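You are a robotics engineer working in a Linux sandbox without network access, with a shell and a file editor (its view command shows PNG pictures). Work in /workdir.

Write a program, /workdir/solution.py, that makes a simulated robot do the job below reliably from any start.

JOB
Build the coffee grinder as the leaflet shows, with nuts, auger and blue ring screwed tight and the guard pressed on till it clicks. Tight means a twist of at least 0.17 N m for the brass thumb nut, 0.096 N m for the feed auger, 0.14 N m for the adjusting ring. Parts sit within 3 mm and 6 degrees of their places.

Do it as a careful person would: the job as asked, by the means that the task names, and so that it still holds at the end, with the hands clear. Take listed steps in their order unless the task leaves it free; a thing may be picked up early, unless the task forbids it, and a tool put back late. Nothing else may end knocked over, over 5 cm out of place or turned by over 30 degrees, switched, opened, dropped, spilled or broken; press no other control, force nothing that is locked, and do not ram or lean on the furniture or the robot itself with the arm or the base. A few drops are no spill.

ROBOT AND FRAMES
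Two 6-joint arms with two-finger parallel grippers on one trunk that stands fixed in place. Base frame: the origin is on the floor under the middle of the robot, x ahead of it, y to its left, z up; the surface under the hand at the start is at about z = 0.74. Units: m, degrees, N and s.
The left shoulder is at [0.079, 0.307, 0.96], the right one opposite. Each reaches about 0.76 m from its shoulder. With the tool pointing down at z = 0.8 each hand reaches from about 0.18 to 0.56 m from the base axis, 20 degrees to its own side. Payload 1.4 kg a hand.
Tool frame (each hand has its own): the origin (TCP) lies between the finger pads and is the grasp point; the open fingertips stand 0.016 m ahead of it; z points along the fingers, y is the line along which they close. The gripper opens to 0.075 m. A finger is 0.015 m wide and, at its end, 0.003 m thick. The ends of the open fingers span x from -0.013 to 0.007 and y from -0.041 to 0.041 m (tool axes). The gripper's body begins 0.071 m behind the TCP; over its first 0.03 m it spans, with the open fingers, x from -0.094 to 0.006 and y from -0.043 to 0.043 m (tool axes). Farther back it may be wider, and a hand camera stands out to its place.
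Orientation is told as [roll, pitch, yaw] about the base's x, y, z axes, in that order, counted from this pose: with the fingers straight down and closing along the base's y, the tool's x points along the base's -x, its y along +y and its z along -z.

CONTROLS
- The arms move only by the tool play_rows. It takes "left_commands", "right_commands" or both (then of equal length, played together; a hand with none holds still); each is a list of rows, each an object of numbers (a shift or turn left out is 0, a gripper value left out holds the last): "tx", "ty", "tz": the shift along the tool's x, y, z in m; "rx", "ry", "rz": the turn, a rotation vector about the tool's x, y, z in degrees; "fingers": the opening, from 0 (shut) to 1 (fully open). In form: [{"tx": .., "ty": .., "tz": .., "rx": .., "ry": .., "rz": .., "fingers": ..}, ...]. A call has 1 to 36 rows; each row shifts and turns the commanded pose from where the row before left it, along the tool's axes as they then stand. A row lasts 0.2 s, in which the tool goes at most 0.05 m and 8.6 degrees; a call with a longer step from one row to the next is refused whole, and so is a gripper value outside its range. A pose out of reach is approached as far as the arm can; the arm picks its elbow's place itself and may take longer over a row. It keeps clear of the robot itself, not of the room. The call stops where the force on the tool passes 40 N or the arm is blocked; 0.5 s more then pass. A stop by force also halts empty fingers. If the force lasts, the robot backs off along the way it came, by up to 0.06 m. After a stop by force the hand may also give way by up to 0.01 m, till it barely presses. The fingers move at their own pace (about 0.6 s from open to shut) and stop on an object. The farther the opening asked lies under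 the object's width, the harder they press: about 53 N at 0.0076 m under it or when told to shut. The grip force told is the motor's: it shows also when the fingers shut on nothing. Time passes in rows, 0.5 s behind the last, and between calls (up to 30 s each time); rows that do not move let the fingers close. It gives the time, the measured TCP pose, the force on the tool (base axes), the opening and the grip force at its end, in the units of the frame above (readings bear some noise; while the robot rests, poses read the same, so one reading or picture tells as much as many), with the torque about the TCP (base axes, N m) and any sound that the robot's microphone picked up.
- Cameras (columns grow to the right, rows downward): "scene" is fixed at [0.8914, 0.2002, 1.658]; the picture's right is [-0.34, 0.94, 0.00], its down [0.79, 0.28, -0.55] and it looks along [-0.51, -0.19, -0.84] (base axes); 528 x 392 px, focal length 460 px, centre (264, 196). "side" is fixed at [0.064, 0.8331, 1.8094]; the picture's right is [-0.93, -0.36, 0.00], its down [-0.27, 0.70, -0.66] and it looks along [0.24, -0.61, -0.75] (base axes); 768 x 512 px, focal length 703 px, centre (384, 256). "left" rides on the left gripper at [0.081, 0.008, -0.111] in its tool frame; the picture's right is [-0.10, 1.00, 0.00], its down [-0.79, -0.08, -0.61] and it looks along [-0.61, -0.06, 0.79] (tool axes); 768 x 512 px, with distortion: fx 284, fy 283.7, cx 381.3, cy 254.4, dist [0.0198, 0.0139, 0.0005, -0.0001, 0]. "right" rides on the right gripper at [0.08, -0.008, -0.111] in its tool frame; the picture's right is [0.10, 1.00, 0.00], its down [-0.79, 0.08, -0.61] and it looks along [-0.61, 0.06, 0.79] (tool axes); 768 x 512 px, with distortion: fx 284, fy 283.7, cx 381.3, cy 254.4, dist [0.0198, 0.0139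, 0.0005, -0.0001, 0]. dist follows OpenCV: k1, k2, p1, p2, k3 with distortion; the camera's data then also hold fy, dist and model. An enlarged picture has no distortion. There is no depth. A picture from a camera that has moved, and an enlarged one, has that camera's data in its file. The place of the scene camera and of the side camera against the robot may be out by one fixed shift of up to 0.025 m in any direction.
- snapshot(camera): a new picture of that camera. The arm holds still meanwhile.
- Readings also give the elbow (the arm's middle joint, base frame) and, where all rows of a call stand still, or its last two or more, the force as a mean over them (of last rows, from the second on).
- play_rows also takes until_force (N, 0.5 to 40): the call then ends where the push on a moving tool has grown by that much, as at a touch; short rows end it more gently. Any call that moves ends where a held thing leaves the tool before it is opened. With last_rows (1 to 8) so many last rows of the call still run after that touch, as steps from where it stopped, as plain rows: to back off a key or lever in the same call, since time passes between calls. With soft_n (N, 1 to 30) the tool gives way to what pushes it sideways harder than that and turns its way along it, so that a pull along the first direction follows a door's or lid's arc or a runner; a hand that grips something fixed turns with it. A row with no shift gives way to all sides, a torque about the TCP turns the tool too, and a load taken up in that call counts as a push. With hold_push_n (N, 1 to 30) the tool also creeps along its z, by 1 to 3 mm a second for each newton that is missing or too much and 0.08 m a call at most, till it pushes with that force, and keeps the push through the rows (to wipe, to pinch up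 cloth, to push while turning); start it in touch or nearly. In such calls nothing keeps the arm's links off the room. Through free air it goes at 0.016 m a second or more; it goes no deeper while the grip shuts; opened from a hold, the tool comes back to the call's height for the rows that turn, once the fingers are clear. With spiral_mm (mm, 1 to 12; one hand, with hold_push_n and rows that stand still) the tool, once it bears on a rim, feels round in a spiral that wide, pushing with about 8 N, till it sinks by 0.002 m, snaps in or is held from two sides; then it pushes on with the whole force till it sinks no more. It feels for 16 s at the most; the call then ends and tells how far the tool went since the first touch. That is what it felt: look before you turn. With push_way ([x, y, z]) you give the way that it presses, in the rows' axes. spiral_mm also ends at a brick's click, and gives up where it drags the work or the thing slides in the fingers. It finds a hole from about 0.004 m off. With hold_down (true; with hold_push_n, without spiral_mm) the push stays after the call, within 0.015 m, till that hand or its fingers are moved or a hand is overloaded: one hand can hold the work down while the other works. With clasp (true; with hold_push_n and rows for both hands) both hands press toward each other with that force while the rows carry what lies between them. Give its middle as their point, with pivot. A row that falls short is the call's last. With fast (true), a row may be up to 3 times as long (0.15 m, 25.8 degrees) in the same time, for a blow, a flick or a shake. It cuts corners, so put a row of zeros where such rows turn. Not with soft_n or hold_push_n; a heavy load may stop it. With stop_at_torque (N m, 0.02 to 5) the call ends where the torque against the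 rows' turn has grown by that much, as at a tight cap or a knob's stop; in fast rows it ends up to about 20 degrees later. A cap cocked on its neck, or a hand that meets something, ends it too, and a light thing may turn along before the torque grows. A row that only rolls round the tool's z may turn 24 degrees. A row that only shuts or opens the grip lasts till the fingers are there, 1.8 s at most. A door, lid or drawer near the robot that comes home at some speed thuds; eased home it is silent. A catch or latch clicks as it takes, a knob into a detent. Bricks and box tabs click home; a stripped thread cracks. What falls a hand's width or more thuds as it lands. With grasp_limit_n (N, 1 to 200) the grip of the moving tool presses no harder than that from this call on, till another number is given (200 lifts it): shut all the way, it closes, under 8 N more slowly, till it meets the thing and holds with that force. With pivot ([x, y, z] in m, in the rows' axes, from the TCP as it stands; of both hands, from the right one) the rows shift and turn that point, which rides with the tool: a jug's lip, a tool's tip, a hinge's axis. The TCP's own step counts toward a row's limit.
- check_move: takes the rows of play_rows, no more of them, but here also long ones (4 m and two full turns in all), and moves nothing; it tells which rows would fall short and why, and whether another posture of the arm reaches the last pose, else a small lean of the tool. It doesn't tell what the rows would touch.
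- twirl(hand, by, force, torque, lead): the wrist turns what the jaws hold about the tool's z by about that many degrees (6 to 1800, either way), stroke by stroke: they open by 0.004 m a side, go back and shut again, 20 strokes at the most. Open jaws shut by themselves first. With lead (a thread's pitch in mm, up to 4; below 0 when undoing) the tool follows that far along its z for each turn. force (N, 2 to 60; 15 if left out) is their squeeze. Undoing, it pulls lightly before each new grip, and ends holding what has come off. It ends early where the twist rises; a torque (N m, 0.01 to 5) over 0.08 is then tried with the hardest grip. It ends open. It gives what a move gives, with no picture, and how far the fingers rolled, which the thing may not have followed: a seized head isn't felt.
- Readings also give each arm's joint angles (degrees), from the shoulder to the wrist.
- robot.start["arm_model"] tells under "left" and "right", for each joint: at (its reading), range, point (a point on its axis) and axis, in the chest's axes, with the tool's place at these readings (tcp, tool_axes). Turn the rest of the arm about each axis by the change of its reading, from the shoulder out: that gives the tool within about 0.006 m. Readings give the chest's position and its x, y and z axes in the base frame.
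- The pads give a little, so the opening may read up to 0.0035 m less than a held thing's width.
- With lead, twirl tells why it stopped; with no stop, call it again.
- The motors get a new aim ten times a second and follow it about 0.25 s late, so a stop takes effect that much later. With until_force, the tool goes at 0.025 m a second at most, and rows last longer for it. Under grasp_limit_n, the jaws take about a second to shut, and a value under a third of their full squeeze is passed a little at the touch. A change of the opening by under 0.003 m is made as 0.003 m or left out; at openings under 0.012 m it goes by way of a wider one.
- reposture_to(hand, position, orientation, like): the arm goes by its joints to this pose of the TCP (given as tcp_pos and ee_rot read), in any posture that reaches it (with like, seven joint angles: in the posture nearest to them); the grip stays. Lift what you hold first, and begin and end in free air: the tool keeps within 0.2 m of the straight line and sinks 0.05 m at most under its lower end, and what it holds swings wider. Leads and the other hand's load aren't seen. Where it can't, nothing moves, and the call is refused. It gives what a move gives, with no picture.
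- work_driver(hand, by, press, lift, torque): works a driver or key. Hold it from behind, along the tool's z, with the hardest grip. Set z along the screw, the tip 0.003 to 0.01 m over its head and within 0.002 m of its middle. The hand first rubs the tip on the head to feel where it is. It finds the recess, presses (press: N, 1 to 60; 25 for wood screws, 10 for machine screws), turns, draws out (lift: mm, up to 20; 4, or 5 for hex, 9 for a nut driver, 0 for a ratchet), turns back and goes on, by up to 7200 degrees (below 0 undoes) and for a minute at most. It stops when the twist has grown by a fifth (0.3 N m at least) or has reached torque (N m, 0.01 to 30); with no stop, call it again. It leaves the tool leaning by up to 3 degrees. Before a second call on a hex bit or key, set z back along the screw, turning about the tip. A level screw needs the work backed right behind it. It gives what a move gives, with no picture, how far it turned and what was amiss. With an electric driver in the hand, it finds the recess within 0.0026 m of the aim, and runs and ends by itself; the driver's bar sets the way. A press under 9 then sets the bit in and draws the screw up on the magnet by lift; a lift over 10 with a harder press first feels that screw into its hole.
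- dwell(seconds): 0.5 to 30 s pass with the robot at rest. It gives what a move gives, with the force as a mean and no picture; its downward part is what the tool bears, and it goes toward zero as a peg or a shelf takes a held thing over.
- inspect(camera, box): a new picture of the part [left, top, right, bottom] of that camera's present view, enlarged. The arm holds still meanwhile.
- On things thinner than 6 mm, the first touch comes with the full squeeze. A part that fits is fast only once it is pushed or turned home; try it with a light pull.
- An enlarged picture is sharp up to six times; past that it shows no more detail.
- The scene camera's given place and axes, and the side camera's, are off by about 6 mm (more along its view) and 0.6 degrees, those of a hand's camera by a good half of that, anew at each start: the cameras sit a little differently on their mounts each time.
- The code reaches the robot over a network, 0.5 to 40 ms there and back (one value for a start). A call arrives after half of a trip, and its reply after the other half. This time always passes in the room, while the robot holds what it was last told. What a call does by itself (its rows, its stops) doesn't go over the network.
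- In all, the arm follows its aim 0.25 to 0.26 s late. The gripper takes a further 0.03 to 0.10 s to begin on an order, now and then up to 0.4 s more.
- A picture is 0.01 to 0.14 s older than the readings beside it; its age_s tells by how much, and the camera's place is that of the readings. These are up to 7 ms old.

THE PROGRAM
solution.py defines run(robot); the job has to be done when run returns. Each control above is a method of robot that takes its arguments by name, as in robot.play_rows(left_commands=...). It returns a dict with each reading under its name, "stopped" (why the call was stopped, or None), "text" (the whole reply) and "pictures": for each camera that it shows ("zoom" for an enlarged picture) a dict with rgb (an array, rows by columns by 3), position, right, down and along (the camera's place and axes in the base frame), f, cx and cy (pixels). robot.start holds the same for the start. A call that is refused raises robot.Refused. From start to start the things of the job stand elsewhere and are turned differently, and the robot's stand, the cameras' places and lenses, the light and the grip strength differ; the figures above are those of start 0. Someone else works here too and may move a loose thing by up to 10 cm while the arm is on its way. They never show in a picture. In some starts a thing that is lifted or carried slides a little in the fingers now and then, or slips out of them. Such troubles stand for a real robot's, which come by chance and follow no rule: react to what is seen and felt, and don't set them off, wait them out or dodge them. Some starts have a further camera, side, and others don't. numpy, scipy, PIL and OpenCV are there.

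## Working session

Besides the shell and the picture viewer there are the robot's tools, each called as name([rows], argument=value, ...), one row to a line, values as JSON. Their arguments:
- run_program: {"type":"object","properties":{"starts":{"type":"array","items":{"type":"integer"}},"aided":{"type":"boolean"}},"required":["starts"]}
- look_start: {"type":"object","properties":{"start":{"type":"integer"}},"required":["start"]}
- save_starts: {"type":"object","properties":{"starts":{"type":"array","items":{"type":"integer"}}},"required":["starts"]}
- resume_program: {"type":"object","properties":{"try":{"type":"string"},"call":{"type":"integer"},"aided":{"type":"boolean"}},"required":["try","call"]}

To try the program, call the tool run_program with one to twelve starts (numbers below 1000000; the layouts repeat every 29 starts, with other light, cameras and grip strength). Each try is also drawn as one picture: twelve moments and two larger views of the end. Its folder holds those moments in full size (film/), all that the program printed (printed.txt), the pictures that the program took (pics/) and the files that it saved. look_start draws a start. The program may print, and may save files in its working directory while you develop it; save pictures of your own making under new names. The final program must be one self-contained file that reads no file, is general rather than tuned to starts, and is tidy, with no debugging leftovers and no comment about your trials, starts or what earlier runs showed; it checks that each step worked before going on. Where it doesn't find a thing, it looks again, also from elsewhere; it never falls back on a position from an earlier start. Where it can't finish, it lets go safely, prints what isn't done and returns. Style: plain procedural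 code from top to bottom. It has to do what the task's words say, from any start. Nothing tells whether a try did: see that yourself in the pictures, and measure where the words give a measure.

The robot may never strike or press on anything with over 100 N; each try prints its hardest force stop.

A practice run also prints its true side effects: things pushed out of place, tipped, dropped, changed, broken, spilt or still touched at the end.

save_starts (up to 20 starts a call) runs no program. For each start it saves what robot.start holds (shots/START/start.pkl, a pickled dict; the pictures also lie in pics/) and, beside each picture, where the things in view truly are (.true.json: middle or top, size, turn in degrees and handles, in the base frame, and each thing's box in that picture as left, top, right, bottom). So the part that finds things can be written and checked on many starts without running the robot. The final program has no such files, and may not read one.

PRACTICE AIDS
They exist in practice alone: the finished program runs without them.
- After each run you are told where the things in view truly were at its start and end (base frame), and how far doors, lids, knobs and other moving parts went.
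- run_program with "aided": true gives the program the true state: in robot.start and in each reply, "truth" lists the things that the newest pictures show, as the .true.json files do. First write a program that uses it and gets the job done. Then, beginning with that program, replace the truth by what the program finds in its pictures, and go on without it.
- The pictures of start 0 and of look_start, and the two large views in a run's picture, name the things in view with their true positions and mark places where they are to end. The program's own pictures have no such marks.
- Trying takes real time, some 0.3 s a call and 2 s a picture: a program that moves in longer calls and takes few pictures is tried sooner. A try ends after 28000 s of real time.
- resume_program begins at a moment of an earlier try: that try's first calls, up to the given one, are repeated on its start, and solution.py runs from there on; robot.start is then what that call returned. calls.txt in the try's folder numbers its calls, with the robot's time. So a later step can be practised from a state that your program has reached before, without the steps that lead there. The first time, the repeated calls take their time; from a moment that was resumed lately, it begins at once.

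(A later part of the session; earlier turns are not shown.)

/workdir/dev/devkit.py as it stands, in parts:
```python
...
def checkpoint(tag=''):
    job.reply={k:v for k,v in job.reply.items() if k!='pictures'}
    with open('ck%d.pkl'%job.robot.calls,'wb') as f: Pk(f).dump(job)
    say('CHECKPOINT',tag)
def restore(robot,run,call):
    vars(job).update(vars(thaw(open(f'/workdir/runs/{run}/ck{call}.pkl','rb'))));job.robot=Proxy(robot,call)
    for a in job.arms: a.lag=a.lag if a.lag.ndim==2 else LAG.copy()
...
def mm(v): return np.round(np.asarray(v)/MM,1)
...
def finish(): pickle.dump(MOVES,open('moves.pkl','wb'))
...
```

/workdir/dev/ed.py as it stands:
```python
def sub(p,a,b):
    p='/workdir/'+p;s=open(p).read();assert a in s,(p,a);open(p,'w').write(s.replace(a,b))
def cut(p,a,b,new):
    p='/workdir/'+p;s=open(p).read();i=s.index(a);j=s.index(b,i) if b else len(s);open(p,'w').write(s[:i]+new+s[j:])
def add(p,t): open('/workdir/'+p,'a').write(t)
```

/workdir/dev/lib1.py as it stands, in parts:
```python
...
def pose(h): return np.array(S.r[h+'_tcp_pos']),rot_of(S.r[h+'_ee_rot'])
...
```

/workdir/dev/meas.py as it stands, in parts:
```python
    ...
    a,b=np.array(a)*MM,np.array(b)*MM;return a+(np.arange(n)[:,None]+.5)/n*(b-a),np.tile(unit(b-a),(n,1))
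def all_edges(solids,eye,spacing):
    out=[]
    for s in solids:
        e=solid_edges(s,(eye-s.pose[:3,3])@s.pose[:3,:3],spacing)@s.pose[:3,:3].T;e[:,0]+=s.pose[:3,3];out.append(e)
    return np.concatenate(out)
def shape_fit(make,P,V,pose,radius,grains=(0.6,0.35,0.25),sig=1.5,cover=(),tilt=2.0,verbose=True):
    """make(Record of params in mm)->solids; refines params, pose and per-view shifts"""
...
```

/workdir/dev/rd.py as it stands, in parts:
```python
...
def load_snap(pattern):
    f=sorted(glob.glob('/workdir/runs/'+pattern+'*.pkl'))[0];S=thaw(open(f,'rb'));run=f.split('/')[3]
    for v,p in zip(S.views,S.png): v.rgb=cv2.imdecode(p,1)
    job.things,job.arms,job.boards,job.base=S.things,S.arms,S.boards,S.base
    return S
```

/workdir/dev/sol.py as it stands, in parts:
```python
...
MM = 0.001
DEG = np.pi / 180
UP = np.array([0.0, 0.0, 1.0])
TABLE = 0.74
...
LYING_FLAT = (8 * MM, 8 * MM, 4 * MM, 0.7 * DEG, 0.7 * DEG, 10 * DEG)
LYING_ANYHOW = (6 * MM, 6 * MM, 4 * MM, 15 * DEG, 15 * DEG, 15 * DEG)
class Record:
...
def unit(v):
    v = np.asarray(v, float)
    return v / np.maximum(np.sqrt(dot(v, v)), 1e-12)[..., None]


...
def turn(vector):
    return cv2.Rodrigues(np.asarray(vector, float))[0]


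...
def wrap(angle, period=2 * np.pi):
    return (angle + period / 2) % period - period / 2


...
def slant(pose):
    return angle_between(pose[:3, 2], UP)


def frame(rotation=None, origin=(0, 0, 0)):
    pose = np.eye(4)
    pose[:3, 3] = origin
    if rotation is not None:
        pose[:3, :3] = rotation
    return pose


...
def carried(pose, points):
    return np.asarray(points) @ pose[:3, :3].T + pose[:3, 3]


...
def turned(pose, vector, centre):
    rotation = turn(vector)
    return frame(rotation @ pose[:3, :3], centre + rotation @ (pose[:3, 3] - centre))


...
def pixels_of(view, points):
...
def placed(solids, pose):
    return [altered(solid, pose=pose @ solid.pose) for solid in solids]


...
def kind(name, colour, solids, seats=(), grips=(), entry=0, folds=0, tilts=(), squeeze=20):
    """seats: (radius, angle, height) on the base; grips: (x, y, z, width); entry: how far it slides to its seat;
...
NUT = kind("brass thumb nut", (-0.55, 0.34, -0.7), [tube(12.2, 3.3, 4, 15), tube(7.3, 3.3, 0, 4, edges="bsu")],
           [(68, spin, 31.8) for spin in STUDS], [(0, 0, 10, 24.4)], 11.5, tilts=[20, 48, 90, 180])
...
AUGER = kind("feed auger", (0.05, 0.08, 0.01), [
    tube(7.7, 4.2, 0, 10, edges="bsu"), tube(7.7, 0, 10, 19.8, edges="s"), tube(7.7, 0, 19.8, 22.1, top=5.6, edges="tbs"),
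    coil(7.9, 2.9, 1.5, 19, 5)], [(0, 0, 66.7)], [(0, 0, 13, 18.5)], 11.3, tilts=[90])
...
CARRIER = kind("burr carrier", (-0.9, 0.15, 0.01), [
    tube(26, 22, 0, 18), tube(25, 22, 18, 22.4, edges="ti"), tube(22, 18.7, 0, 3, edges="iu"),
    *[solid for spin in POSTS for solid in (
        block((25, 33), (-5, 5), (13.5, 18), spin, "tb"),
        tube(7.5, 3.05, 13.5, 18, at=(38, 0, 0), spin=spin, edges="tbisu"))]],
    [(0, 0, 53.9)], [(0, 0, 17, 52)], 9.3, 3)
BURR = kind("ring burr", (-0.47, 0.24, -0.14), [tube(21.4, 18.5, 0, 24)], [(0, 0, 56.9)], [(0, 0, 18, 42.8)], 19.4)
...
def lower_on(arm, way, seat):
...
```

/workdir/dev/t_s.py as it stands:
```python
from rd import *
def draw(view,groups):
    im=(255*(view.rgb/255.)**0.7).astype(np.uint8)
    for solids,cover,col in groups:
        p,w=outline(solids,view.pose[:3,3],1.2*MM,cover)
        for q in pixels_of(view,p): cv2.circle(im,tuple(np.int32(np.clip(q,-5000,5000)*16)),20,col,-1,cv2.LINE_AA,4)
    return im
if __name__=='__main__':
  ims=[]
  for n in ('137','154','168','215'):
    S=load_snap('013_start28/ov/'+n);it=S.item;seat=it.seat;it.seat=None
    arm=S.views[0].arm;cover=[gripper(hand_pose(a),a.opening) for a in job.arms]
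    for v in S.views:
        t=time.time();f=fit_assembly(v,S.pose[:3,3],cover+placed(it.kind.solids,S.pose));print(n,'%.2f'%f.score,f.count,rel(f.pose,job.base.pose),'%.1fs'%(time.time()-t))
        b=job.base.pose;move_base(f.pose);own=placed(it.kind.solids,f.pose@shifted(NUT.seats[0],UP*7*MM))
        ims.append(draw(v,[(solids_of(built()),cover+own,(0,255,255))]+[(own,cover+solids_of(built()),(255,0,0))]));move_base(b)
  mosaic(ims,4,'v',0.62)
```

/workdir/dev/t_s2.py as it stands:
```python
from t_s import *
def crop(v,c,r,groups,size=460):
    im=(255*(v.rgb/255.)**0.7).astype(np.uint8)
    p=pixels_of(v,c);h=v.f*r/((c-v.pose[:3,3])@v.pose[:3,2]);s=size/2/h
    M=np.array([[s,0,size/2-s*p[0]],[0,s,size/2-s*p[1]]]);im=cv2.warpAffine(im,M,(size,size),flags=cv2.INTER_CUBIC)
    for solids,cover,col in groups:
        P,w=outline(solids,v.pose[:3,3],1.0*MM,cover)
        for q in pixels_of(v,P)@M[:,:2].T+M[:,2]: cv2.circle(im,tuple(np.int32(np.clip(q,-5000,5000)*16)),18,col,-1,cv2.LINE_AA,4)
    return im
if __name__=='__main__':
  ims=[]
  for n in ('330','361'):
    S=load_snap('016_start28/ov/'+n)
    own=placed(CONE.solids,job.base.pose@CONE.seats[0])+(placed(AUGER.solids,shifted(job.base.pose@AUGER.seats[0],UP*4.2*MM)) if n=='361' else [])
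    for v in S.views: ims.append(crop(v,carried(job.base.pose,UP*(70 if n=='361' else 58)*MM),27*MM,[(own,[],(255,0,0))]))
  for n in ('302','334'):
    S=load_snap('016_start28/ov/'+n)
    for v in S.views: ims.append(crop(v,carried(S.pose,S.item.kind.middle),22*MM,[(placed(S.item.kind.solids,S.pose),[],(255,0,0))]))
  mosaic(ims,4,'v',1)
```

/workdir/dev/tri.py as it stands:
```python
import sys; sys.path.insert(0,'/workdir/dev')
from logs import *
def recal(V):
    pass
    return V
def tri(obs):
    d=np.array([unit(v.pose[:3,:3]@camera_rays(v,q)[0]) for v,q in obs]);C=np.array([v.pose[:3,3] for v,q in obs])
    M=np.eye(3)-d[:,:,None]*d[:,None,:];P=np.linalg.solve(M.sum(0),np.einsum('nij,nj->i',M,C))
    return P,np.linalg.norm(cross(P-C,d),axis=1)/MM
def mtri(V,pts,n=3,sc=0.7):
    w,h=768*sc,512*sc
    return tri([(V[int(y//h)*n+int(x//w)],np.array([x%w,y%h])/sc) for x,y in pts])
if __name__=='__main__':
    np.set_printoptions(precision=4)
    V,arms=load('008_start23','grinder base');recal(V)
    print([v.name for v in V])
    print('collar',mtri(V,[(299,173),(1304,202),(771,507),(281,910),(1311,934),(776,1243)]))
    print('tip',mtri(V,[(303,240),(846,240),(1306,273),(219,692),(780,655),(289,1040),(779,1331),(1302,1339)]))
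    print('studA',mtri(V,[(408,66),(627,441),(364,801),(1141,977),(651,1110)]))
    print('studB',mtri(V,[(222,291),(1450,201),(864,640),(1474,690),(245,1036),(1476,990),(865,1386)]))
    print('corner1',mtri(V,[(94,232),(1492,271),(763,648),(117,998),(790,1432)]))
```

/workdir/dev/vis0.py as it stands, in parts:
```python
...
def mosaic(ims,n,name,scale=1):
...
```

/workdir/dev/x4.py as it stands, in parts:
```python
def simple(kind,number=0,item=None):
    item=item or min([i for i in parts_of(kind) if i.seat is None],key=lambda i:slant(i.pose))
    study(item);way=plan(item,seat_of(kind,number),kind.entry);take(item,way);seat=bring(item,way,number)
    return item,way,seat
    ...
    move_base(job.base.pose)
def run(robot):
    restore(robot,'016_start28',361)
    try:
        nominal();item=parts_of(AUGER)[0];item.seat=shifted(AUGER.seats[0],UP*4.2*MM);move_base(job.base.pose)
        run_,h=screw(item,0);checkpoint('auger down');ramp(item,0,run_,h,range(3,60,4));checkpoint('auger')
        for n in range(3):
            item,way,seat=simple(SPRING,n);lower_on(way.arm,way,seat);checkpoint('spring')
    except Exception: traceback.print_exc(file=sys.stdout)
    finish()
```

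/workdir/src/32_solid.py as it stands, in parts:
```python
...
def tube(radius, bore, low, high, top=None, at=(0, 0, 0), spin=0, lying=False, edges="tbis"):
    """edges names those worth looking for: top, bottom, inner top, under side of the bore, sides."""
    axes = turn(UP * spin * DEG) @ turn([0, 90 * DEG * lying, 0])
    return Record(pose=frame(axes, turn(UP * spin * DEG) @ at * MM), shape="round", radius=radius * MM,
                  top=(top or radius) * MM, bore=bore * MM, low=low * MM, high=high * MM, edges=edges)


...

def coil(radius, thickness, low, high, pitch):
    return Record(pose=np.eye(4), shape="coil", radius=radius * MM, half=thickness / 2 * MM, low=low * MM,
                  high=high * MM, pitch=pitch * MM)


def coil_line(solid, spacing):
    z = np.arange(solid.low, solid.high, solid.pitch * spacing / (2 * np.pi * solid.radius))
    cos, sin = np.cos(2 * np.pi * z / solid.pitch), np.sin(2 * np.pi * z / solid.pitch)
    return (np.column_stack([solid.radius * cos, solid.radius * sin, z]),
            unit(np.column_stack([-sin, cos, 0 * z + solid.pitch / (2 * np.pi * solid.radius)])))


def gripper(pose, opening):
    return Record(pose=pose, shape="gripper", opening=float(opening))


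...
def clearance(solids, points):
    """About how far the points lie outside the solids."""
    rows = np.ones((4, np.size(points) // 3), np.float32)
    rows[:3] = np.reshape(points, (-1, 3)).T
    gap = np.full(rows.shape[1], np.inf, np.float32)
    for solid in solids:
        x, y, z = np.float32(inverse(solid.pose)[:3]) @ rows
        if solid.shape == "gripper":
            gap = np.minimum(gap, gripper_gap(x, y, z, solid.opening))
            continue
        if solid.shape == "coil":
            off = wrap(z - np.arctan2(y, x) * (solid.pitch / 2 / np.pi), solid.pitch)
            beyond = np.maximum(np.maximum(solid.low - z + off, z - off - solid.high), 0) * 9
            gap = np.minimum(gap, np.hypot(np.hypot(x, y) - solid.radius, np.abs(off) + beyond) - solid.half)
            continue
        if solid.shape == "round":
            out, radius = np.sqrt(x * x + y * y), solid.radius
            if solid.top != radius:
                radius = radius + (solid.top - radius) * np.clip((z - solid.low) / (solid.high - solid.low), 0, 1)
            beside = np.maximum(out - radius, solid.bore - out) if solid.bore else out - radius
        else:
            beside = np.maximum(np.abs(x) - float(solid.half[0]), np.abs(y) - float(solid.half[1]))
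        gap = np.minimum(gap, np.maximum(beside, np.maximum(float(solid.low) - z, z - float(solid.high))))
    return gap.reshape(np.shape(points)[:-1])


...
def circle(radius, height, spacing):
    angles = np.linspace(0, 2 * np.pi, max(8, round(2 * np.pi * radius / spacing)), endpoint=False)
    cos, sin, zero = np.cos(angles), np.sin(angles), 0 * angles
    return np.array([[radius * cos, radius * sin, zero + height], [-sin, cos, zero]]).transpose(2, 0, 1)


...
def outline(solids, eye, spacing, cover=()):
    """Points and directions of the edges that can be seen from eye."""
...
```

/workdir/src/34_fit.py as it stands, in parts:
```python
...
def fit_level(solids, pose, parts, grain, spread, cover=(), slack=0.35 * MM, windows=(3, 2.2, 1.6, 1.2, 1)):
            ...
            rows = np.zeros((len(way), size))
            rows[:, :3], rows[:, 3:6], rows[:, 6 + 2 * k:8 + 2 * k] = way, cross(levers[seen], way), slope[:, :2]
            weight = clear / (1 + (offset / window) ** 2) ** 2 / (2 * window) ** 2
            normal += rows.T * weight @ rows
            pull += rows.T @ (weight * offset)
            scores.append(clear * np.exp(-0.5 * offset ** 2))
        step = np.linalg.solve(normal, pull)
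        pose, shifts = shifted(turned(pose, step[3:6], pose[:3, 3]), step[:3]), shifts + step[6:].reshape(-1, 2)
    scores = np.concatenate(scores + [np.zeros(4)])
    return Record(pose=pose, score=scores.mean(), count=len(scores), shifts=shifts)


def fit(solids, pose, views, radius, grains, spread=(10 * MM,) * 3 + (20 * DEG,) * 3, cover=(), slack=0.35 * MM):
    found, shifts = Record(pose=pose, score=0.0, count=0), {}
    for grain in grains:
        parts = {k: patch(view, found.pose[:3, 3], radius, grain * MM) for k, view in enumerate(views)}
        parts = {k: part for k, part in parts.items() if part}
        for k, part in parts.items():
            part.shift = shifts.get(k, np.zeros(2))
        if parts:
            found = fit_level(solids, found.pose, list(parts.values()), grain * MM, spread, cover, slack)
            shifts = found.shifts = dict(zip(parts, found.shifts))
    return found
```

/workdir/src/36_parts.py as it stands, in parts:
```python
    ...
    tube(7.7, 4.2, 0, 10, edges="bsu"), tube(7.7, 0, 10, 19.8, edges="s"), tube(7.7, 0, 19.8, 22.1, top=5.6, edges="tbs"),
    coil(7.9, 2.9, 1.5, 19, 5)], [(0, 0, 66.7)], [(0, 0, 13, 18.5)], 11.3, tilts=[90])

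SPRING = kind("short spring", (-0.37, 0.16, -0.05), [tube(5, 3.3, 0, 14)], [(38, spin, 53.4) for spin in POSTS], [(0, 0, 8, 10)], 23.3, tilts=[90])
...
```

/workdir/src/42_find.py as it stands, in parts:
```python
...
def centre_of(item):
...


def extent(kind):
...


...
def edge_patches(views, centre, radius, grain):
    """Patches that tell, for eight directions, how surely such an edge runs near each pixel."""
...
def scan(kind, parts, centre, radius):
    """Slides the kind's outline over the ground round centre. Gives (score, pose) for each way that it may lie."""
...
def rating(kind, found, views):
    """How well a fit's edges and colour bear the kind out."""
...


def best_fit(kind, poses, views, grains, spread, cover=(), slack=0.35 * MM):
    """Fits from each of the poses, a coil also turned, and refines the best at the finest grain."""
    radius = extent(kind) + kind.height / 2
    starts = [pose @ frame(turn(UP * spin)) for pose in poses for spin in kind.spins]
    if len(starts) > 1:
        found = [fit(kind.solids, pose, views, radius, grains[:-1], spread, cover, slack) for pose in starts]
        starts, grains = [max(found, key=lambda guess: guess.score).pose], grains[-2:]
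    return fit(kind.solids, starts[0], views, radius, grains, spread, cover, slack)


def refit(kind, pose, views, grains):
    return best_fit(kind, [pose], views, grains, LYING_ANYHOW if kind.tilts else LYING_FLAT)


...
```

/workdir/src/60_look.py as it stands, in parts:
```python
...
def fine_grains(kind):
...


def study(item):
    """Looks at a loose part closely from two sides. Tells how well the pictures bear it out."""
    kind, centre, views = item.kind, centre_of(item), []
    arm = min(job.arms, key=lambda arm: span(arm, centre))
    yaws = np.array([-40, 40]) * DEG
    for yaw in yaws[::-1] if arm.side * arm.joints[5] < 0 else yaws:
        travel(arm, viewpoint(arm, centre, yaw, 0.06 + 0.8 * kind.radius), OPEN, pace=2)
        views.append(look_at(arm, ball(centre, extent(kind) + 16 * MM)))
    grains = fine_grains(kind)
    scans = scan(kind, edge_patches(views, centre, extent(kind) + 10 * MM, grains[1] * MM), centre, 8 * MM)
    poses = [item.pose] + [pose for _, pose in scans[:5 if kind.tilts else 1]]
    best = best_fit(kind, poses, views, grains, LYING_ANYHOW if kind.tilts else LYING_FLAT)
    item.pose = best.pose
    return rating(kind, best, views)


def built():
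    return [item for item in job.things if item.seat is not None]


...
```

resume_program(try="016_start28", call=361)

```text
start 28: the program ran to its end; ended at 716 s after 66 calls; force stops 0; side effects: none; picture: runs/017_start28/film.png
truly, at the start (base frame, m): grinder base middle [0.494, 0.11, 0.779], turned -99.0 degrees; drive gear middle [0.351, 0.269, 0.757], turned -30.0 degrees; grinding chamber middle [0.521, 0.34, 0.772], turned -90.0 degrees; felt washer middle [0.431, 0.28, 0.757], turned -90.0 degrees; paddle wheel middle [0.421, 0.36, 0.759], turned -90.0 degrees; cone burr middle [0.341, 0.39, 0.764], turned -90.0 degrees; short spring middle [0.475, -0.322, 0.747], turned -139.0 degrees; short spring middle [0.355, -0.135, 0.755], turned 15.0 degrees; short spring middle [0.371, -0.308, 0.755], turned 73.0 degrees; burr carrier middle [0.521, -0.062, 0.759], turned -168.0 degrees; ring burr middle [0.493, 0.474, 0.76], turned 13.0 degrees; hopper gasket middle [0.416, -0.19, 0.753], turned -90.0 degrees; brass thumb nut middle [0.298, -0.033, 0.751], turned 61.0 degrees; brass thumb nut middle [0.563, -0.303, 0.755], turned -81.0 degrees; feed auger middle [0.304, 0.533, 0.749], turned -171.0 degrees; adjusting ring middle [0.416, -0.049, 0.756], turned 26.0 degrees
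truly, at the end (base frame, m): grinder base middle [0.494, 0.11, 0.779], turned -99.0 degrees; grinding chamber middle [0.489, 0.112, 0.793], turned -99.0 degrees; felt washer middle [0.494, 0.11, 0.778], turned -112.0 degrees; paddle wheel middle [0.494, 0.11, 0.785], turned -114.0 degrees; cone burr middle [0.494, 0.11, 0.798], turned -136.0 degrees; short spring middle [0.475, -0.322, 0.747], turned -139.0 degrees; short spring middle [0.355, -0.135, 0.755], turned 15.0 degrees; short spring middle [0.371, -0.308, 0.755], turned 73.0 degrees; burr carrier middle [0.521, -0.062, 0.759], turned -168.0 degrees; ring burr middle [0.493, 0.474, 0.76], turned 13.0 degrees; hopper gasket middle [0.416, -0.19, 0.753], turned -90.0 degrees; brass thumb nut middle [0.298, -0.033, 0.751], turned 61.0 degrees; brass thumb nut middle [0.483, 0.043, 0.779], turned -55.0 degrees; feed auger middle [0.494, 0.11, 0.818], turned 45.0 degrees; adjusting ring middle [0.416, -0.049, 0.756], turned 26.0 degrees; finger guard middle [0.516, -0.22, 0.76], turned -90.0 degrees
8 t676 r509  seated feed auger h -0.8 sc 0.54 [0.5  0.53] [-0.1  0.8 -0.8] tilt 3.8 spin 0.5
398 t676 r511 CHECKPOINT auger down
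403 t692 r520   settle 3 moves from [ 1.7  0.  -0.3] to 1.2 [ 1.4  0.7 -0.4] [ 0.1  -0.37 -2.58]
404 t693 r523   shut F [-1.5  0.  -0.5] T [0.22 0.   0.13] open 17.2 grip 36
405 t694 r525 ramp 3 turned -1.7 F [-0.8  0.8 -0.1] T [0.21 0.11 0.13] open 17.2 grip 36 -2.1
406 t694 r527 ramp 7 turned -5.7 F [-2.4  0.1  0.4] T [0.16 0.07 0.14] open 17.2 grip 36 -2.0
407 t695 r530 ramp 11 turned -9.7 F [-0.7 -0.6 -0.5] T [0.12 0.04 0.13] open 17.2 grip 36 -1.9
408 t696 r532 ramp 15 turned -12.2 F [-2.5  0.1 -0.2] T [ 0.21 -0.06  0.34] open 17.2 grip 37 -3.4
409 t696 r535 ramp 19 turned -15.8 F [-2.4  0.2 -0.4] T [0.1  0.07 0.37] open 17.4 grip 38 -3.7
410 t698 r539 ramp 23 turned -20.4 F [-2.4 -0.6  0. ] T [ 0.1  -0.01  0.29] open 17.8 grip 34 -3.0
411 t699 r541 ramp 27 turned -24.8 F [-1.8  0.   0.5] T [0.13 0.11 0.25] open 17.8 grip 35 -2.6
412 t699 r543 ramp 31 turned -28.9 F [-1.9 -0.1  0.3] T [0.18 0.07 0.24] open 17.8 grip 35 -2.5
413 t700 r546 ramp 35 turned -33.4 F [ 2.  -1.5 -0.3] T [0.07 0.05 0.22] open 17.8 grip 35 -2.1
414 t701 r548 ramp 39 turned -37.5 F [-1.5  0.6 -0.2] T [0.13 0.04 0.14] open 17.5 grip 33 -2.0
415 t702 r550 ramp 43 turned -41.6 F [-0.2 -0.8  0.2] T [-0.01 -0.04  0.08] open 17.2 grip 32 -1.8
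416 t702 r552 ramp 47 turned -46.3 F [-3.1  1.5  0.9] T [-0.1   0.01  0.07] open 16.8 grip 30 -1.2
417 t703 r555 ramp 51 turned -48.9 F [-5.   1.6 -0.5] T [ 0.09 -0.05  0.3 ] open 16.7 grip 35 -2.5
418 t704 r558 ramp 55 turned -52.1 F [-3.8  0.8 -0.3] T [ 0.   -0.15  0.36] open 16.7 grip 34 -3.2
419 t705 r560 ramp 59 turned -55.5 F [ 0.3  0.1 -0.1] T [-0.04 -0.05  0.46] open 16.9 grip 35 -3.9
423 t709 r567 CHECKPOINT auger
427 t716 r574 study short spring 0.48 moved [ 4.9  1.6 -3. ] at [ 477.4 -315.   744.1] tilt 101
427 t716 r574 plan short spring NONE
Traceback (most recent call last):
  File "solution.py", line 1817, in run
    item,way,seat=simple(SPRING,n);lower_on(way.arm,way,seat);checkpoint('spring')
                  ~~~~~~^^^^^^^^^^
  File "solution.py", line 1796, in simple
    study(item);way=plan(item,seat_of(kind,number),kind.entry);take(item,way);seat=bring(item,way,number)
                                                               ~~~~^^^^^^^^^^
  File "solution.py", line 1520, in take
    arm, kind = way.arm, item.kind
                ^^^^^^^
AttributeError: 'NoneType' object has no attribute 'arm'
```

```bash
cd /workdir; grep -v settle runs/017_start28/printed.txt | cut -c1-150 | head -50
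```

```text
364 t576 r254  seated feed auger h 3.8 sc 0.42 [0.52 0.53] [0.  0.2 3.8] tilt 3.3 spin -144.5
366 t589 r272   shut F [-0.6 -0.8  2. ] T [ 0.02 -0.01  0.  ] open 18.2 grip 10
367 t597 r311   stroke 1 False F [ 2.8 -1.4  0.9] T [0.05 0.12 0.01] open 18.4 grip 9 [ 1.8 -3.2 14.2] -0.24522018878840277
370 t603 r326   shut F [1.3 0.5 0.3] T [-0.06  0.09 -0.03] open 17.2 grip 12
371 t610 r356   stroke 2 False F [ 3.4 -1.6  1.4] T [0.05 0.14 0.  ] open 17.2 grip 12 [ 2.  -2.7 15.7] -0.2542923343677025
375 t617 r369   shut F [ 0.3 -0.3 -0.6] T [ 0.01  0.08 -0.03] open 18.2 grip 11
376 t623 r395   stroke 3 False F [ 2.4 -1.5  2. ] T [-0.02  0.02  0.07] open 18.2 grip 12 [ 1.1 -5.1 14.9] -0.3735034929928317
380 t631 r409   shut F [-1.  -0.5 -0.3] T [-0.05  0.03  0.01] open 17.2 grip 11
381 t638 r434   stroke 4 False F [ 1.2 -0.8 -0.3] T [-0.02  0.04  0.03] open 17.2 grip 12 [ 1.5 -3.3 13.2] -0.5021294223792805
385 t642 r447  seated feed auger h 1.0 sc 0.46 [0.51 0.54] [0.1 0.5 1. ] tilt 3.0 spin -0.1
387 t653 r457   shut F [-0.1 -0.6 -0.2] T [-0.01 -0.01 -0.02] open 18.1 grip 14
388 t661 r479   stroke 5 False F [ 1.2  1.9 -1.2] T [-0.02 -0.02  0.05] open 18.2 grip 14 [ 2.2  1.5 13.5] -0.6709140984909238
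393 t669 r488   shut F [-0.9 -0.2  0.4] T [ 0.   -0.02 -0.03] open 17.8 grip 9
394 t669 r498   !! stopped in row 9 (left hand): the torque grew by the amount asked; the commanded pose is now the measured one left joints allow a t
394 t673 r498   stroke 6 True F [-1.1  0.3  0.5] T [-0.03 -0.02 -0.01] open 17.6 grip 8 [ 1.5  1.7 10.5] 0.0
398 t676 r509  seated feed auger h -0.8 sc 0.54 [0.5  0.53] [-0.1  0.8 -0.8] tilt 3.8 spin 0.5
398 t676 r511 CHECKPOINT auger down
404 t693 r523   shut F [-1.5  0.  -0.5] T [0.22 0.   0.13] open 17.2 grip 36
405 t694 r525 ramp 3 turned -1.7 F [-0.8  0.8 -0.1] T [0.21 0.11 0.13] open 17.2 grip 36 -2.1
406 t694 r527 ramp 7 turned -5.7 F [-2.4  0.1  0.4] T [0.16 0.07 0.14] open 17.2 grip 36 -2.0
407 t695 r530 ramp 11 turned -9.7 F [-0.7 -0.6 -0.5] T [0.12 0.04 0.13] open 17.2 grip 36 -1.9
408 t696 r532 ramp 15 turned -12.2 F [-2.5  0.1 -0.2] T [ 0.21 -0.06  0.34] open 17.2 grip 37 -3.4
409 t696 r535 ramp 19 turned -15.8 F [-2.4  0.2 -0.4] T [0.1  0.07 0.37] open 17.4 grip 38 -3.7
410 t698 r539 ramp 23 turned -20.4 F [-2.4 -0.6  0. ] T [ 0.1  -0.01  0.29] open 17.8 grip 34 -3.0
411 t699 r541 ramp 27 turned -24.8 F [-1.8  0.   0.5] T [0.13 0.11 0.25] open 17.8 grip 35 -2.6
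412 t699 r543 ramp 31 turned -28.9 F [-1.9 -0.1  0.3] T [0.18 0.07 0.24] open 17.8 grip 35 -2.5
413 t700 r546 ramp 35 turned -33.4 F [ 2.  -1.5 -0.3] T [0.07 0.05 0.22] open 17.8 grip 35 -2.1
414 t701 r548 ramp 39 turned -37.5 F [-1.5  0.6 -0.2] T [0.13 0.04 0.14] open 17.5 grip 33 -2.0
415 t702 r550 ramp 43 turned -41.6 F [-0.2 -0.8  0.2] T [-0.01 -0.04  0.08] open 17.2 grip 32 -1.8
416 t702 r552 ramp 47 turned -46.3 F [-3.1  1.5  0.9] T [-0.1   0.01  0.07] open 16.8 grip 30 -1.2
417 t703 r555 ramp 51 turned -48.9 F [-5.   1.6 -0.5] T [ 0.09 -0.05  0.3 ] open 16.7 grip 35 -2.5
418 t704 r558 ramp 55 turned -52.1 F [-3.8  0.8 -0.3] T [ 0.   -0.15  0.36] open 16.7 grip 34 -3.2
419 t705 r560 ramp 59 turned -55.5 F [ 0.3  0.1 -0.1] T [-0.04 -0.05  0.46] open 16.9 grip 35 -3.9
423 t709 r567 CHECKPOINT auger
427 t716 r574 study short spring 0.48 moved [ 4.9  1.6 -3. ] at [ 477.4 -315.   744.1] tilt 101
427 t716 r574 plan short spring NONE
Traceback (most recent call last):
  File "solution.py", line 1817, in run
    item,way,seat=simple(SPRING,n);lower_on(way.arm,way,seat);checkpoint('spring')
                  ~~~~~~^^^^^^^^^^
  File "solution.py", line 1796, in simple
    study(item);way=plan(item,seat_of(kind,number),kind.entry);take(item,way);seat=bring(item,way,number)
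                                                               ~~~~^^^^^^^^^^
  File "solution.py", line 1520, in take
    arm, kind = way.arm, item.kind
                ^^^^^^^
AttributeError: 'NoneType' object has no attribute 'arm'
```

```bash
cd /workdir/dev
cat > t_s5.py <<'E'
from t_s2 import *
ims=[]
S=load_snap('017_start28/ov/427')
for v in S.views: ims.append(crop(v,carried(S.pose,S.item.kind.middle),22*MM,[(placed(S.item.kind.solids,S.pose),[],(255,0,0))]))
S=load_snap('017_start28/ov/398')
for v in S.views: ims.append(crop(v,carried(S.pose,S.item.kind.middle),32*MM,[(placed(S.item.kind.solids,S.pose),[],(255,0,0))]))
mosaic(ims,4,'v',1)
E
python3 t_s5.py; sed -n 1,26p logs.py; sed -n 1,40p meas.py | cut -c1-200
```

```text
import sys,os; sys.path.insert(0,'/workdir/dev')
from sol import *
from vis0 import mosaic,pickle
import vis0
truth=lambda s: vis0.truth(s%29)
np.set_printoptions(precision=2,suppress=True,linewidth=170)
def load(run,tag=None,cal=None):
    D=pickle.load(open(f'/workdir/runs/{run}/log.pkl','rb'))
    arms={a['name']:Record(**a) for a in D['arms']};V=[]
    if cal is None: cal=int(run[:3])<10
    f=f'/workdir/runs/{run}/cal.pkl'
    if cal and not os.path.exists(f):
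        W,A=load(run,'cal',False);A=[A['right'],A['left']]
        for a in A: a.lens=[v for v in W if v.arm is a][0]
        print(run,'agree',calibrate(A,W),*[a.offset/DEG for a in A])
        pickle.dump(({a.name:(a.offset,a.mount) for a in A},[(v.hand,v.pose) for v in W]),open(f,'wb'))
    if cal:
        C,P=pickle.load(open(f,'rb'));P=iter(P)
        for n,a in arms.items(): a.offset,a.mount=C[n]
    for d in D['log']:
        if 'rgb' not in d or (tag and d['tag']!=tag): continue
        v=Record(**d);v.rgb=cv2.imdecode(d['rgb'],1);v.arm=arms[d['name']];V.append(v)
        if cal:
            v.hand=chain(v.arm,v.joints+v.arm.offset+sag(v.arm,v.joints))[0];v.pose=v.hand@v.arm.mount
            if v.tag=='cal': v.hand,v.pose=next(P)
    return V,arms
from tri import *
def prep(V):
    recal(V)
    for v in V: v.hidden=[carried(v.hand,finger_points(v.opening,s)[i]) for s in (-1,1) for i in (slice(0,7),slice(4,11))]
    return V
def aligned(V,f):
    out=[]
    for k,v in enumerate(V):
        if k in f.shifts: out.append(Record(**{**vars(v),'pose':shifted(v.pose,-v.pose[:3,:2]@f.shifts[k])}))
    return out
def overlay(v,solids,pose,gamma=0.7,spacing=0.8*MM,cover=(),im=None,col=(255,0,0),r=1):
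    if im is None: im=(255*(v.rgb/255.)**gamma).astype(np.uint8)
    p,w=outline(solids,carried(inverse(pose),v.pose[:3,3]),spacing,cover)
    for q in pixels_of(v,carried(pose,p)): cv2.circle(im,tuple(np.int32(np.clip(q,-5000,5000)*16)),16*r,col,-1,cv2.LINE_AA,4)
    return im
def crop(v,im,centre,radius,size=360):
    p=pixels_of(v,centre);h=v.f*radius/norm(centre-v.pose[:3,3]);s=size/2/h
    return cv2.warpAffine(im,np.array([[s,0,size/2-s*p[0]],[0,s,size/2-s*p[1]]]),(size,size),flags=cv2.INTER_AREA)
def lathe(V,pose,rmax,z0,z1,grain=0.15*MM,res=0.1):
    r,z=np.meshgrid(np.arange(0.5,rmax,res)*MM,np.arange(z1,z0,-res)*MM);acc=[]
    for v in V:
        part=patch(v,pose[:3,3],rmax*MM*1.6+(z1-z0)*MM,grain);a=np.zeros(r.shape)
        if part is None: continue
        for t in np.linspace(0,2*np.pi,60,endpoint=False):
            P=carried(pose,np.dstack([r*np.cos(t),r*np.sin(t),z]));p=pixels_of(part,P);n=unit(pixels_of(part,P+pose[:3,:3]@level(t+np.pi/2)*1e-4)-p)[...,::-1]*[1,-1]
            s=edge_strength(sample(part.gx,p),sample(part.gy,p),n[...,:1].astype(np.float32),n[...,1:].astype(np.float32));a+=s*s/(s*s+0.02**2)
        acc.append(a/60)
    a=np.mean(acc,0)
    from scipy.ndimage import maximum_filter,gaussian_filter
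    b=a-gaussian_filter(a,8);pk=(b==maximum_filter(b,9))&(b>0.045)
    L=sorted(zip(b[pk],r[pk]/MM,z[pk]/MM,a[pk]),reverse=True)[:12]
    print('  '.join('r%.1f z%.1f (%.2f)'%(x[1],x[2],x[3]) for x in L))
    im=cv2.applyColorMap(np.uint8(np.clip(a/a.max(),0,1)*255),cv2.COLORMAP_TURBO)[...,::-1].copy()
    for k in range(5,int(rmax),5): im[:,int((k-0.5)/res)]//=2
    for k in range(int(z0)+1,int(z1)+1):
        if k%5==0: im[min(int((z1-k)/res),len(im)-1)]//=(4 if k==0 else 2)
    return im
def rectify(v,pose,z,ext,res=0.2,gamma=0.6):
    x,y=np.meshgrid(np.arange(ext[0],ext[1],res),np.arange(ext[3],ext[2],-res))
    im=sample(v.rgb,pixels_of(v,carried(pose,np.dstack([x,y,x*0+z])*MM)));im=(255*(im/255.)**gamma).astype(np.uint8)
```

View /workdir/pics/v.png

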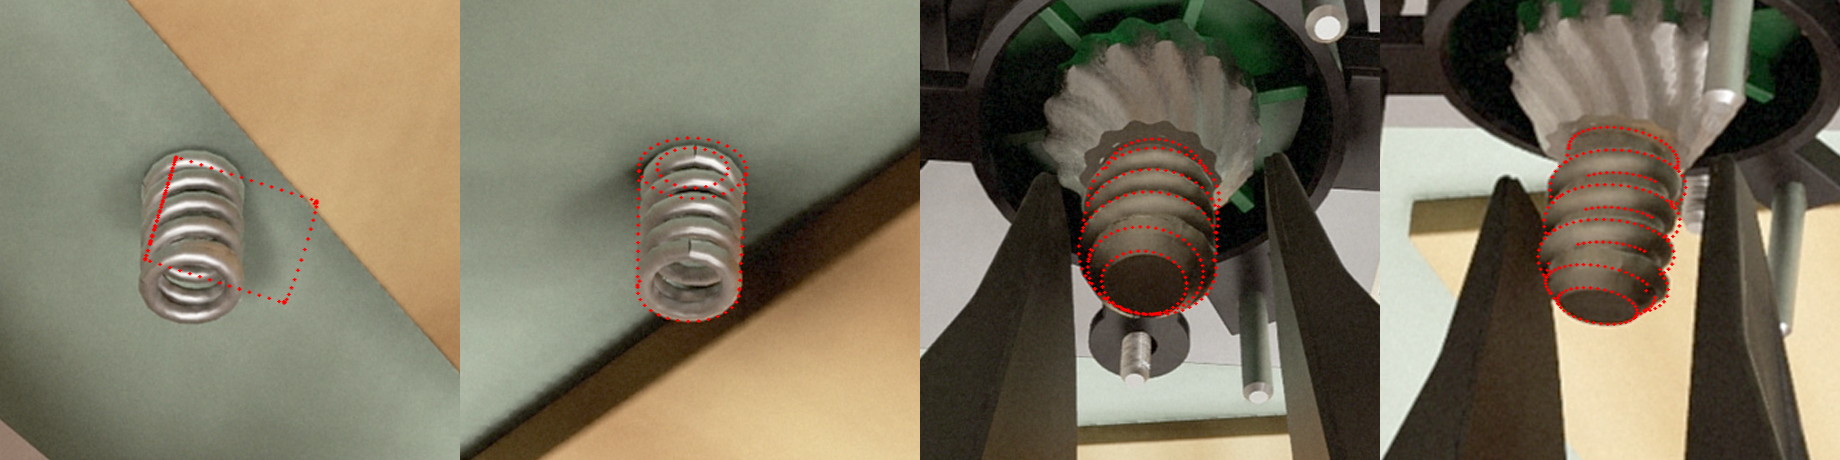

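```bash
cd /workdir/dev; python3 - <<'E'
from ed import *
cut('src/32_solid.py','def coil(','def gripper(pose','''def coil(radius, thickness, low, high, pitch, closed=0):
    """A wound wire; closed is the part of a turn that lies flat at each end."""
    return Record(pose=np.eye(4), shape="coil", radius=radius * MM, half=thickness / 2 * MM, low=low * MM,
                  high=high * MM, pitch=pitch * MM, closed=closed * pitch * MM)


def coil_line(solid, spacing):
    z = np.arange(solid.low - solid.closed, solid.high + solid.closed, solid.pitch * spacing / (2 * np.pi * solid.radius))
    cos, sin, height = np.cos(2 * np.pi * z / solid.pitch), np.sin(2 * np.pi * z / solid.pitch), z.clip(solid.low, solid.high)
    return (np.column_stack([solid.radius * cos, solid.radius * sin, height]),
            unit(np.column_stack([-sin, cos, (z == height) * solid.pitch / (2 * np.pi * solid.radius)])))


''')
cut('src/32_solid.py','            off = wrap(z - np','            continue\n        if solid.shape == "round":\n            out','''            wound = z - wrap(z - np.arctan2(y, x) * (solid.pitch / 2 / np.pi), solid.pitch)
            gap = np.minimum(gap, np.hypot(np.hypot(x, y) - solid.radius, z - wound.clip(solid.low, solid.high)) - solid.half)
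''')
sub('src/36_parts.py','coil(7.9, 2.9, 1.5, 19, 5)','coil(7.9, 2.9, 2, 18.5, 5)')
sub('src/34_fit.py','''    scores = np.concatenate(scores + [np.zeros(4)])
    return Record(pose=pose, score=scores.mean(), count=len(scores), shifts=shifts)''','''    counts = np.array([len(score) for score in scores] + [0])
    means = np.array([score.sum() / (len(score) + 3) for score in scores] + [0])
    weights = counts ** 0.3 + 1e-9
    return Record(pose=pose, score=np.average(np.sqrt(means), weights=weights) ** 2, count=counts.sum(), shifts=shifts)''')
E
python3 build.py; cat > t_s3.py <<'E'
from t_s2 import *
src=open('meas.py').read();exec(src[src.index('def all_edges'):])
S=load_snap('017_start28/ov/427');V=S.views
f=fit([tube(5,3.3,0,14)],frame(None,[0.4725,-0.3165,TABLE]),V,0.018,(1.2,0.7,0.4),LYING_FLAT);print(f.score,f.pose[:3,3]/MM);P0=f.pose
mk=lambda p:[coil(p.R,p.th,p.lo,p.hi,p.pitch,1)]
res=[]
for pitch in (2.5,2.75,3.1,3.5):
  for sp in range(0,360,60):
    f=fit(mk(Record(R=4.15,th=1.7,lo=0.85,hi=13.15,pitch=pitch)),P0@frame(turn(UP*sp*DEG)),V,0.018,(0.4,0.25),(0.5*MM,0.5*MM,0.3*MM,1*DEG,1*DEG,30*DEG));res.append((f.score,pitch,sp,f))
res.sort(key=lambda r:-r[0]);print([(round(float(r[0]),2),r[1],r[2]) for r in res])
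f=res[0][3];d=dict(R=4.15,th=1.7,lo=0.85,hi=13.15,pitch=res[0][1])
sol,g=shape_fit(mk,d,V,f.pose,0.018,grains=(0.25,0.15),tilt=1,sig=0.3)
def crop2(v,c,r,S_,size=460):
    im=crop(v,c,r,[]);p=pixels_of(v,c);h=v.f*r/((c-v.pose[:3,3])@v.pose[:3,2]);s=size/2/h
    for q in (pixels_of(v,outline(S_,v.pose[:3,3],0.4*MM)[0])-p)*s+size/2: cv2.circle(im,tuple(np.int32(q*16)),18,(255,0,0),-1,cv2.LINE_AA,4)
    return im
mosaic([crop2(v,carried(g.pose,SPRING.middle),10*MM,placed(s,p)) for s,p in ((mk(Record(**d)),f.pose),(sol,g.pose)) for v in V],4,'v',1)
E
python3 t_s3.py
```

```text
0.5715065491762065 [ 475.5852 -316.6864  739.3336]
[(0.58, 2.75, 60), (0.56, 2.75, 0), (0.56, 2.5, 240), (0.56, 3.1, 0), (0.55, 3.1, 120), (0.54, 2.5, 0), (0.54, 3.1, 180), (0.54, 2.5, 60), (0.54, 2.75, 180), (0.53, 3.5, 300), (0.53, 2.5, 180), (0.53, 3.1, 60), (0.53, 2.5, 300), (0.53, 3.5, 180), (0.53, 2.75, 120), (0.53, 2.75, 300), (0.53, 3.5, 240), (0.52, 3.5, 120), (0.52, 3.1, 300), (0.52, 2.75, 240), (0.52, 2.5, 120), (0.51, 3.5, 60), (0.51, 3.5, 0), (0.5, 3.1, 240)]
score 0.47 shift rms 0.04 axis [-0.03   -0.0113 57.2958] z 739.4 
  R=4.15(0.03) th=1.64(0.04) lo=0.96(0.15) hi=13.26(0.16) pitch=2.78(0.04)
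```

View /workdir/pics/v.png

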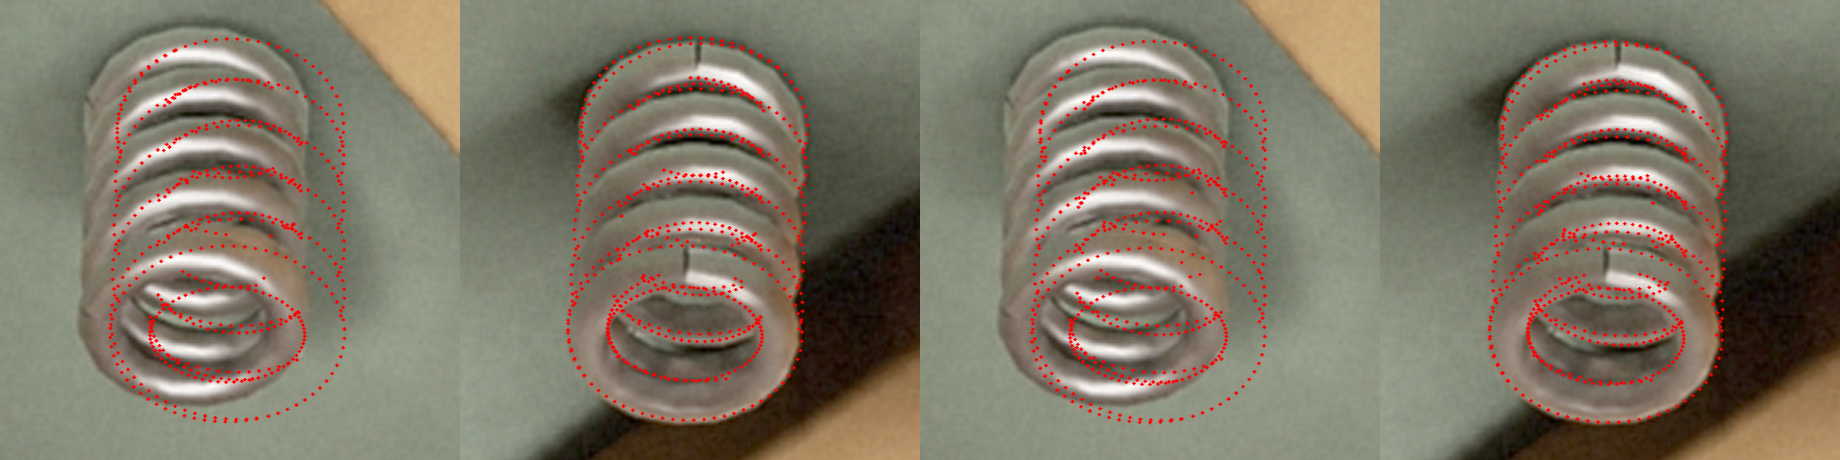

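```bash
cd /workdir/dev; python3 - <<'E'
from ed import *
cut('src/32_solid.py','def coil(','def gripper(pose','''def coil(radius, thickness, low, high, pitch):
    return Record(pose=np.eye(4), shape="coil", radius=radius * MM, half=thickness / 2 * MM, low=low * MM,
                  high=high * MM, pitch=pitch * MM)


def coil_line(solid, spacing):
    z = np.arange(solid.low, solid.high, solid.pitch * spacing / (2 * np.pi * solid.radius))
    cos, sin = np.cos(2 * np.pi * z / solid.pitch), np.sin(2 * np.pi * z / solid.pitch)
    return (np.column_stack([solid.radius * cos, solid.radius * sin, z]),
            unit(np.column_stack([-sin, cos, 0 * z + solid.pitch / (2 * np.pi * solid.radius)])))


''')
sub('src/34_fit.py','''def fit(solids, pose, views, radius, grains, spread=(10 * MM,) * 3 + (20 * DEG,) * 3, cover=(), slack=0.35 * MM):
    found, shifts = Record(pose=pose, score=0.0, count=0), {}
''','''def fit(solids, pose, views, radius, grains, spread, cover=(), slack=0.35 * MM, shifts=()):
    shifts = dict(shifts)
    found = Record(pose=pose, score=0.0, count=0, shifts=shifts)
''')
cut('src/42_find.py','    if len(starts) > 1:','def refit','''    if len(starts) == 1:
        return fit(kind.solids, starts[0], views, radius, grains, spread, cover, slack)
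    best = max((fit(kind.solids, pose, views, radius, grains[:-1], spread, cover, slack) for pose in starts),
               key=lambda guess: guess.score)
    return fit(kind.solids, best.pose, views, radius, grains[-2:], spread, cover, slack, best.shifts)


''')
cut('src/60_look.py','    grains = fine_grains(kind)\n    scans','def built','''    return recognise(item, views)


def recognise(item, views):
    """Finds from close pictures where a loose part is and how it lies."""
    kind, centre, grains = item.kind, centre_of(item), fine_grains(item.kind)
    scans = scan(kind, edge_patches(views, centre, extent(kind) + 10 * MM, grains[1] * MM), centre, 8 * MM)
    poses, spread = [item.pose], LYING_ANYHOW if kind.tilts else LYING_FLAT
    for tilt in (0, *kind.tilts):
        poses += [pose for _, pose in scans if abs(slant(pose) - tilt * DEG) < DEG][:2 if tilt else 1]
    best = best_fit(kind, poses, views, grains, spread, slack=0.7 * MM)
    if kind in (NUT, AUGER):
        flipped = best.pose @ turned(np.eye(4), [np.pi, 0, 0], kind.middle)
        best = best_fit(kind, [best.pose, flipped], views, grains, spread, slack=0.7 * MM)
    item.pose = best.pose
    return rating(kind, best, views)


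''')
cut('dev/x4.py','def run',None,'''def run(robot):
    restore(robot,'017_start28',423)
    try:
        for n in range(3):
            item,way,seat=simple(SPRING,n);lower_on(way.arm,way,seat);checkpoint('spring')
        for kind in (CARRIER,BURR):
            item,way,seat=simple(kind);lower_on(way.arm,way,seat);checkpoint(kind.name)
    except Exception: traceback.print_exc(file=sys.stdout)
    finish()
''')
E
python3 build.py; cat > t_s6.py <<'E'
from t_s2 import *
for n in ('017_start28/ov/427','016_start28/ov/334','016_start28/ov/302','013_start28/ov/123'):
    S=load_snap(n);t=time.time();r=recognise(S.item,S.views);print(S.item.kind.name,'%.2f'%r,mm(centre_of(S.item)),slant(S.item.pose)/DEG,S.item.pose[:3,2],time.time()-t)
E
python3 t_s6.py; python3 build.py devkit.py x4.py
```

```text
Traceback (most recent call last):
  File "/workdir/dev/t_s6.py", line 3, in <module>
    S=load_snap(n);t=time.time();r=recognise(S.item,S.views);print(S.item.kind.name,'%.2f'%r,mm(centre_of(S.item)),slant(S.item.pose)/DEG,S.item.pose[:3,2],time.time()-t)
                                   ~~~~~~~~~^^^^^^^^^^^^^^^^
  File "<string>", line 1441, in recognise
  File "<string>", line 1065, in rating
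  File "<string>", line 1059, in colour_of
  File "<string>", line 601, in sample
cv2.error: OpenCV(4.12.0) /io/opencv/modules/imgproc/src/imgwarp.cpp:694: error: (-215:Assertion failed) !ssize.empty() in function 'remapBilinear'
```

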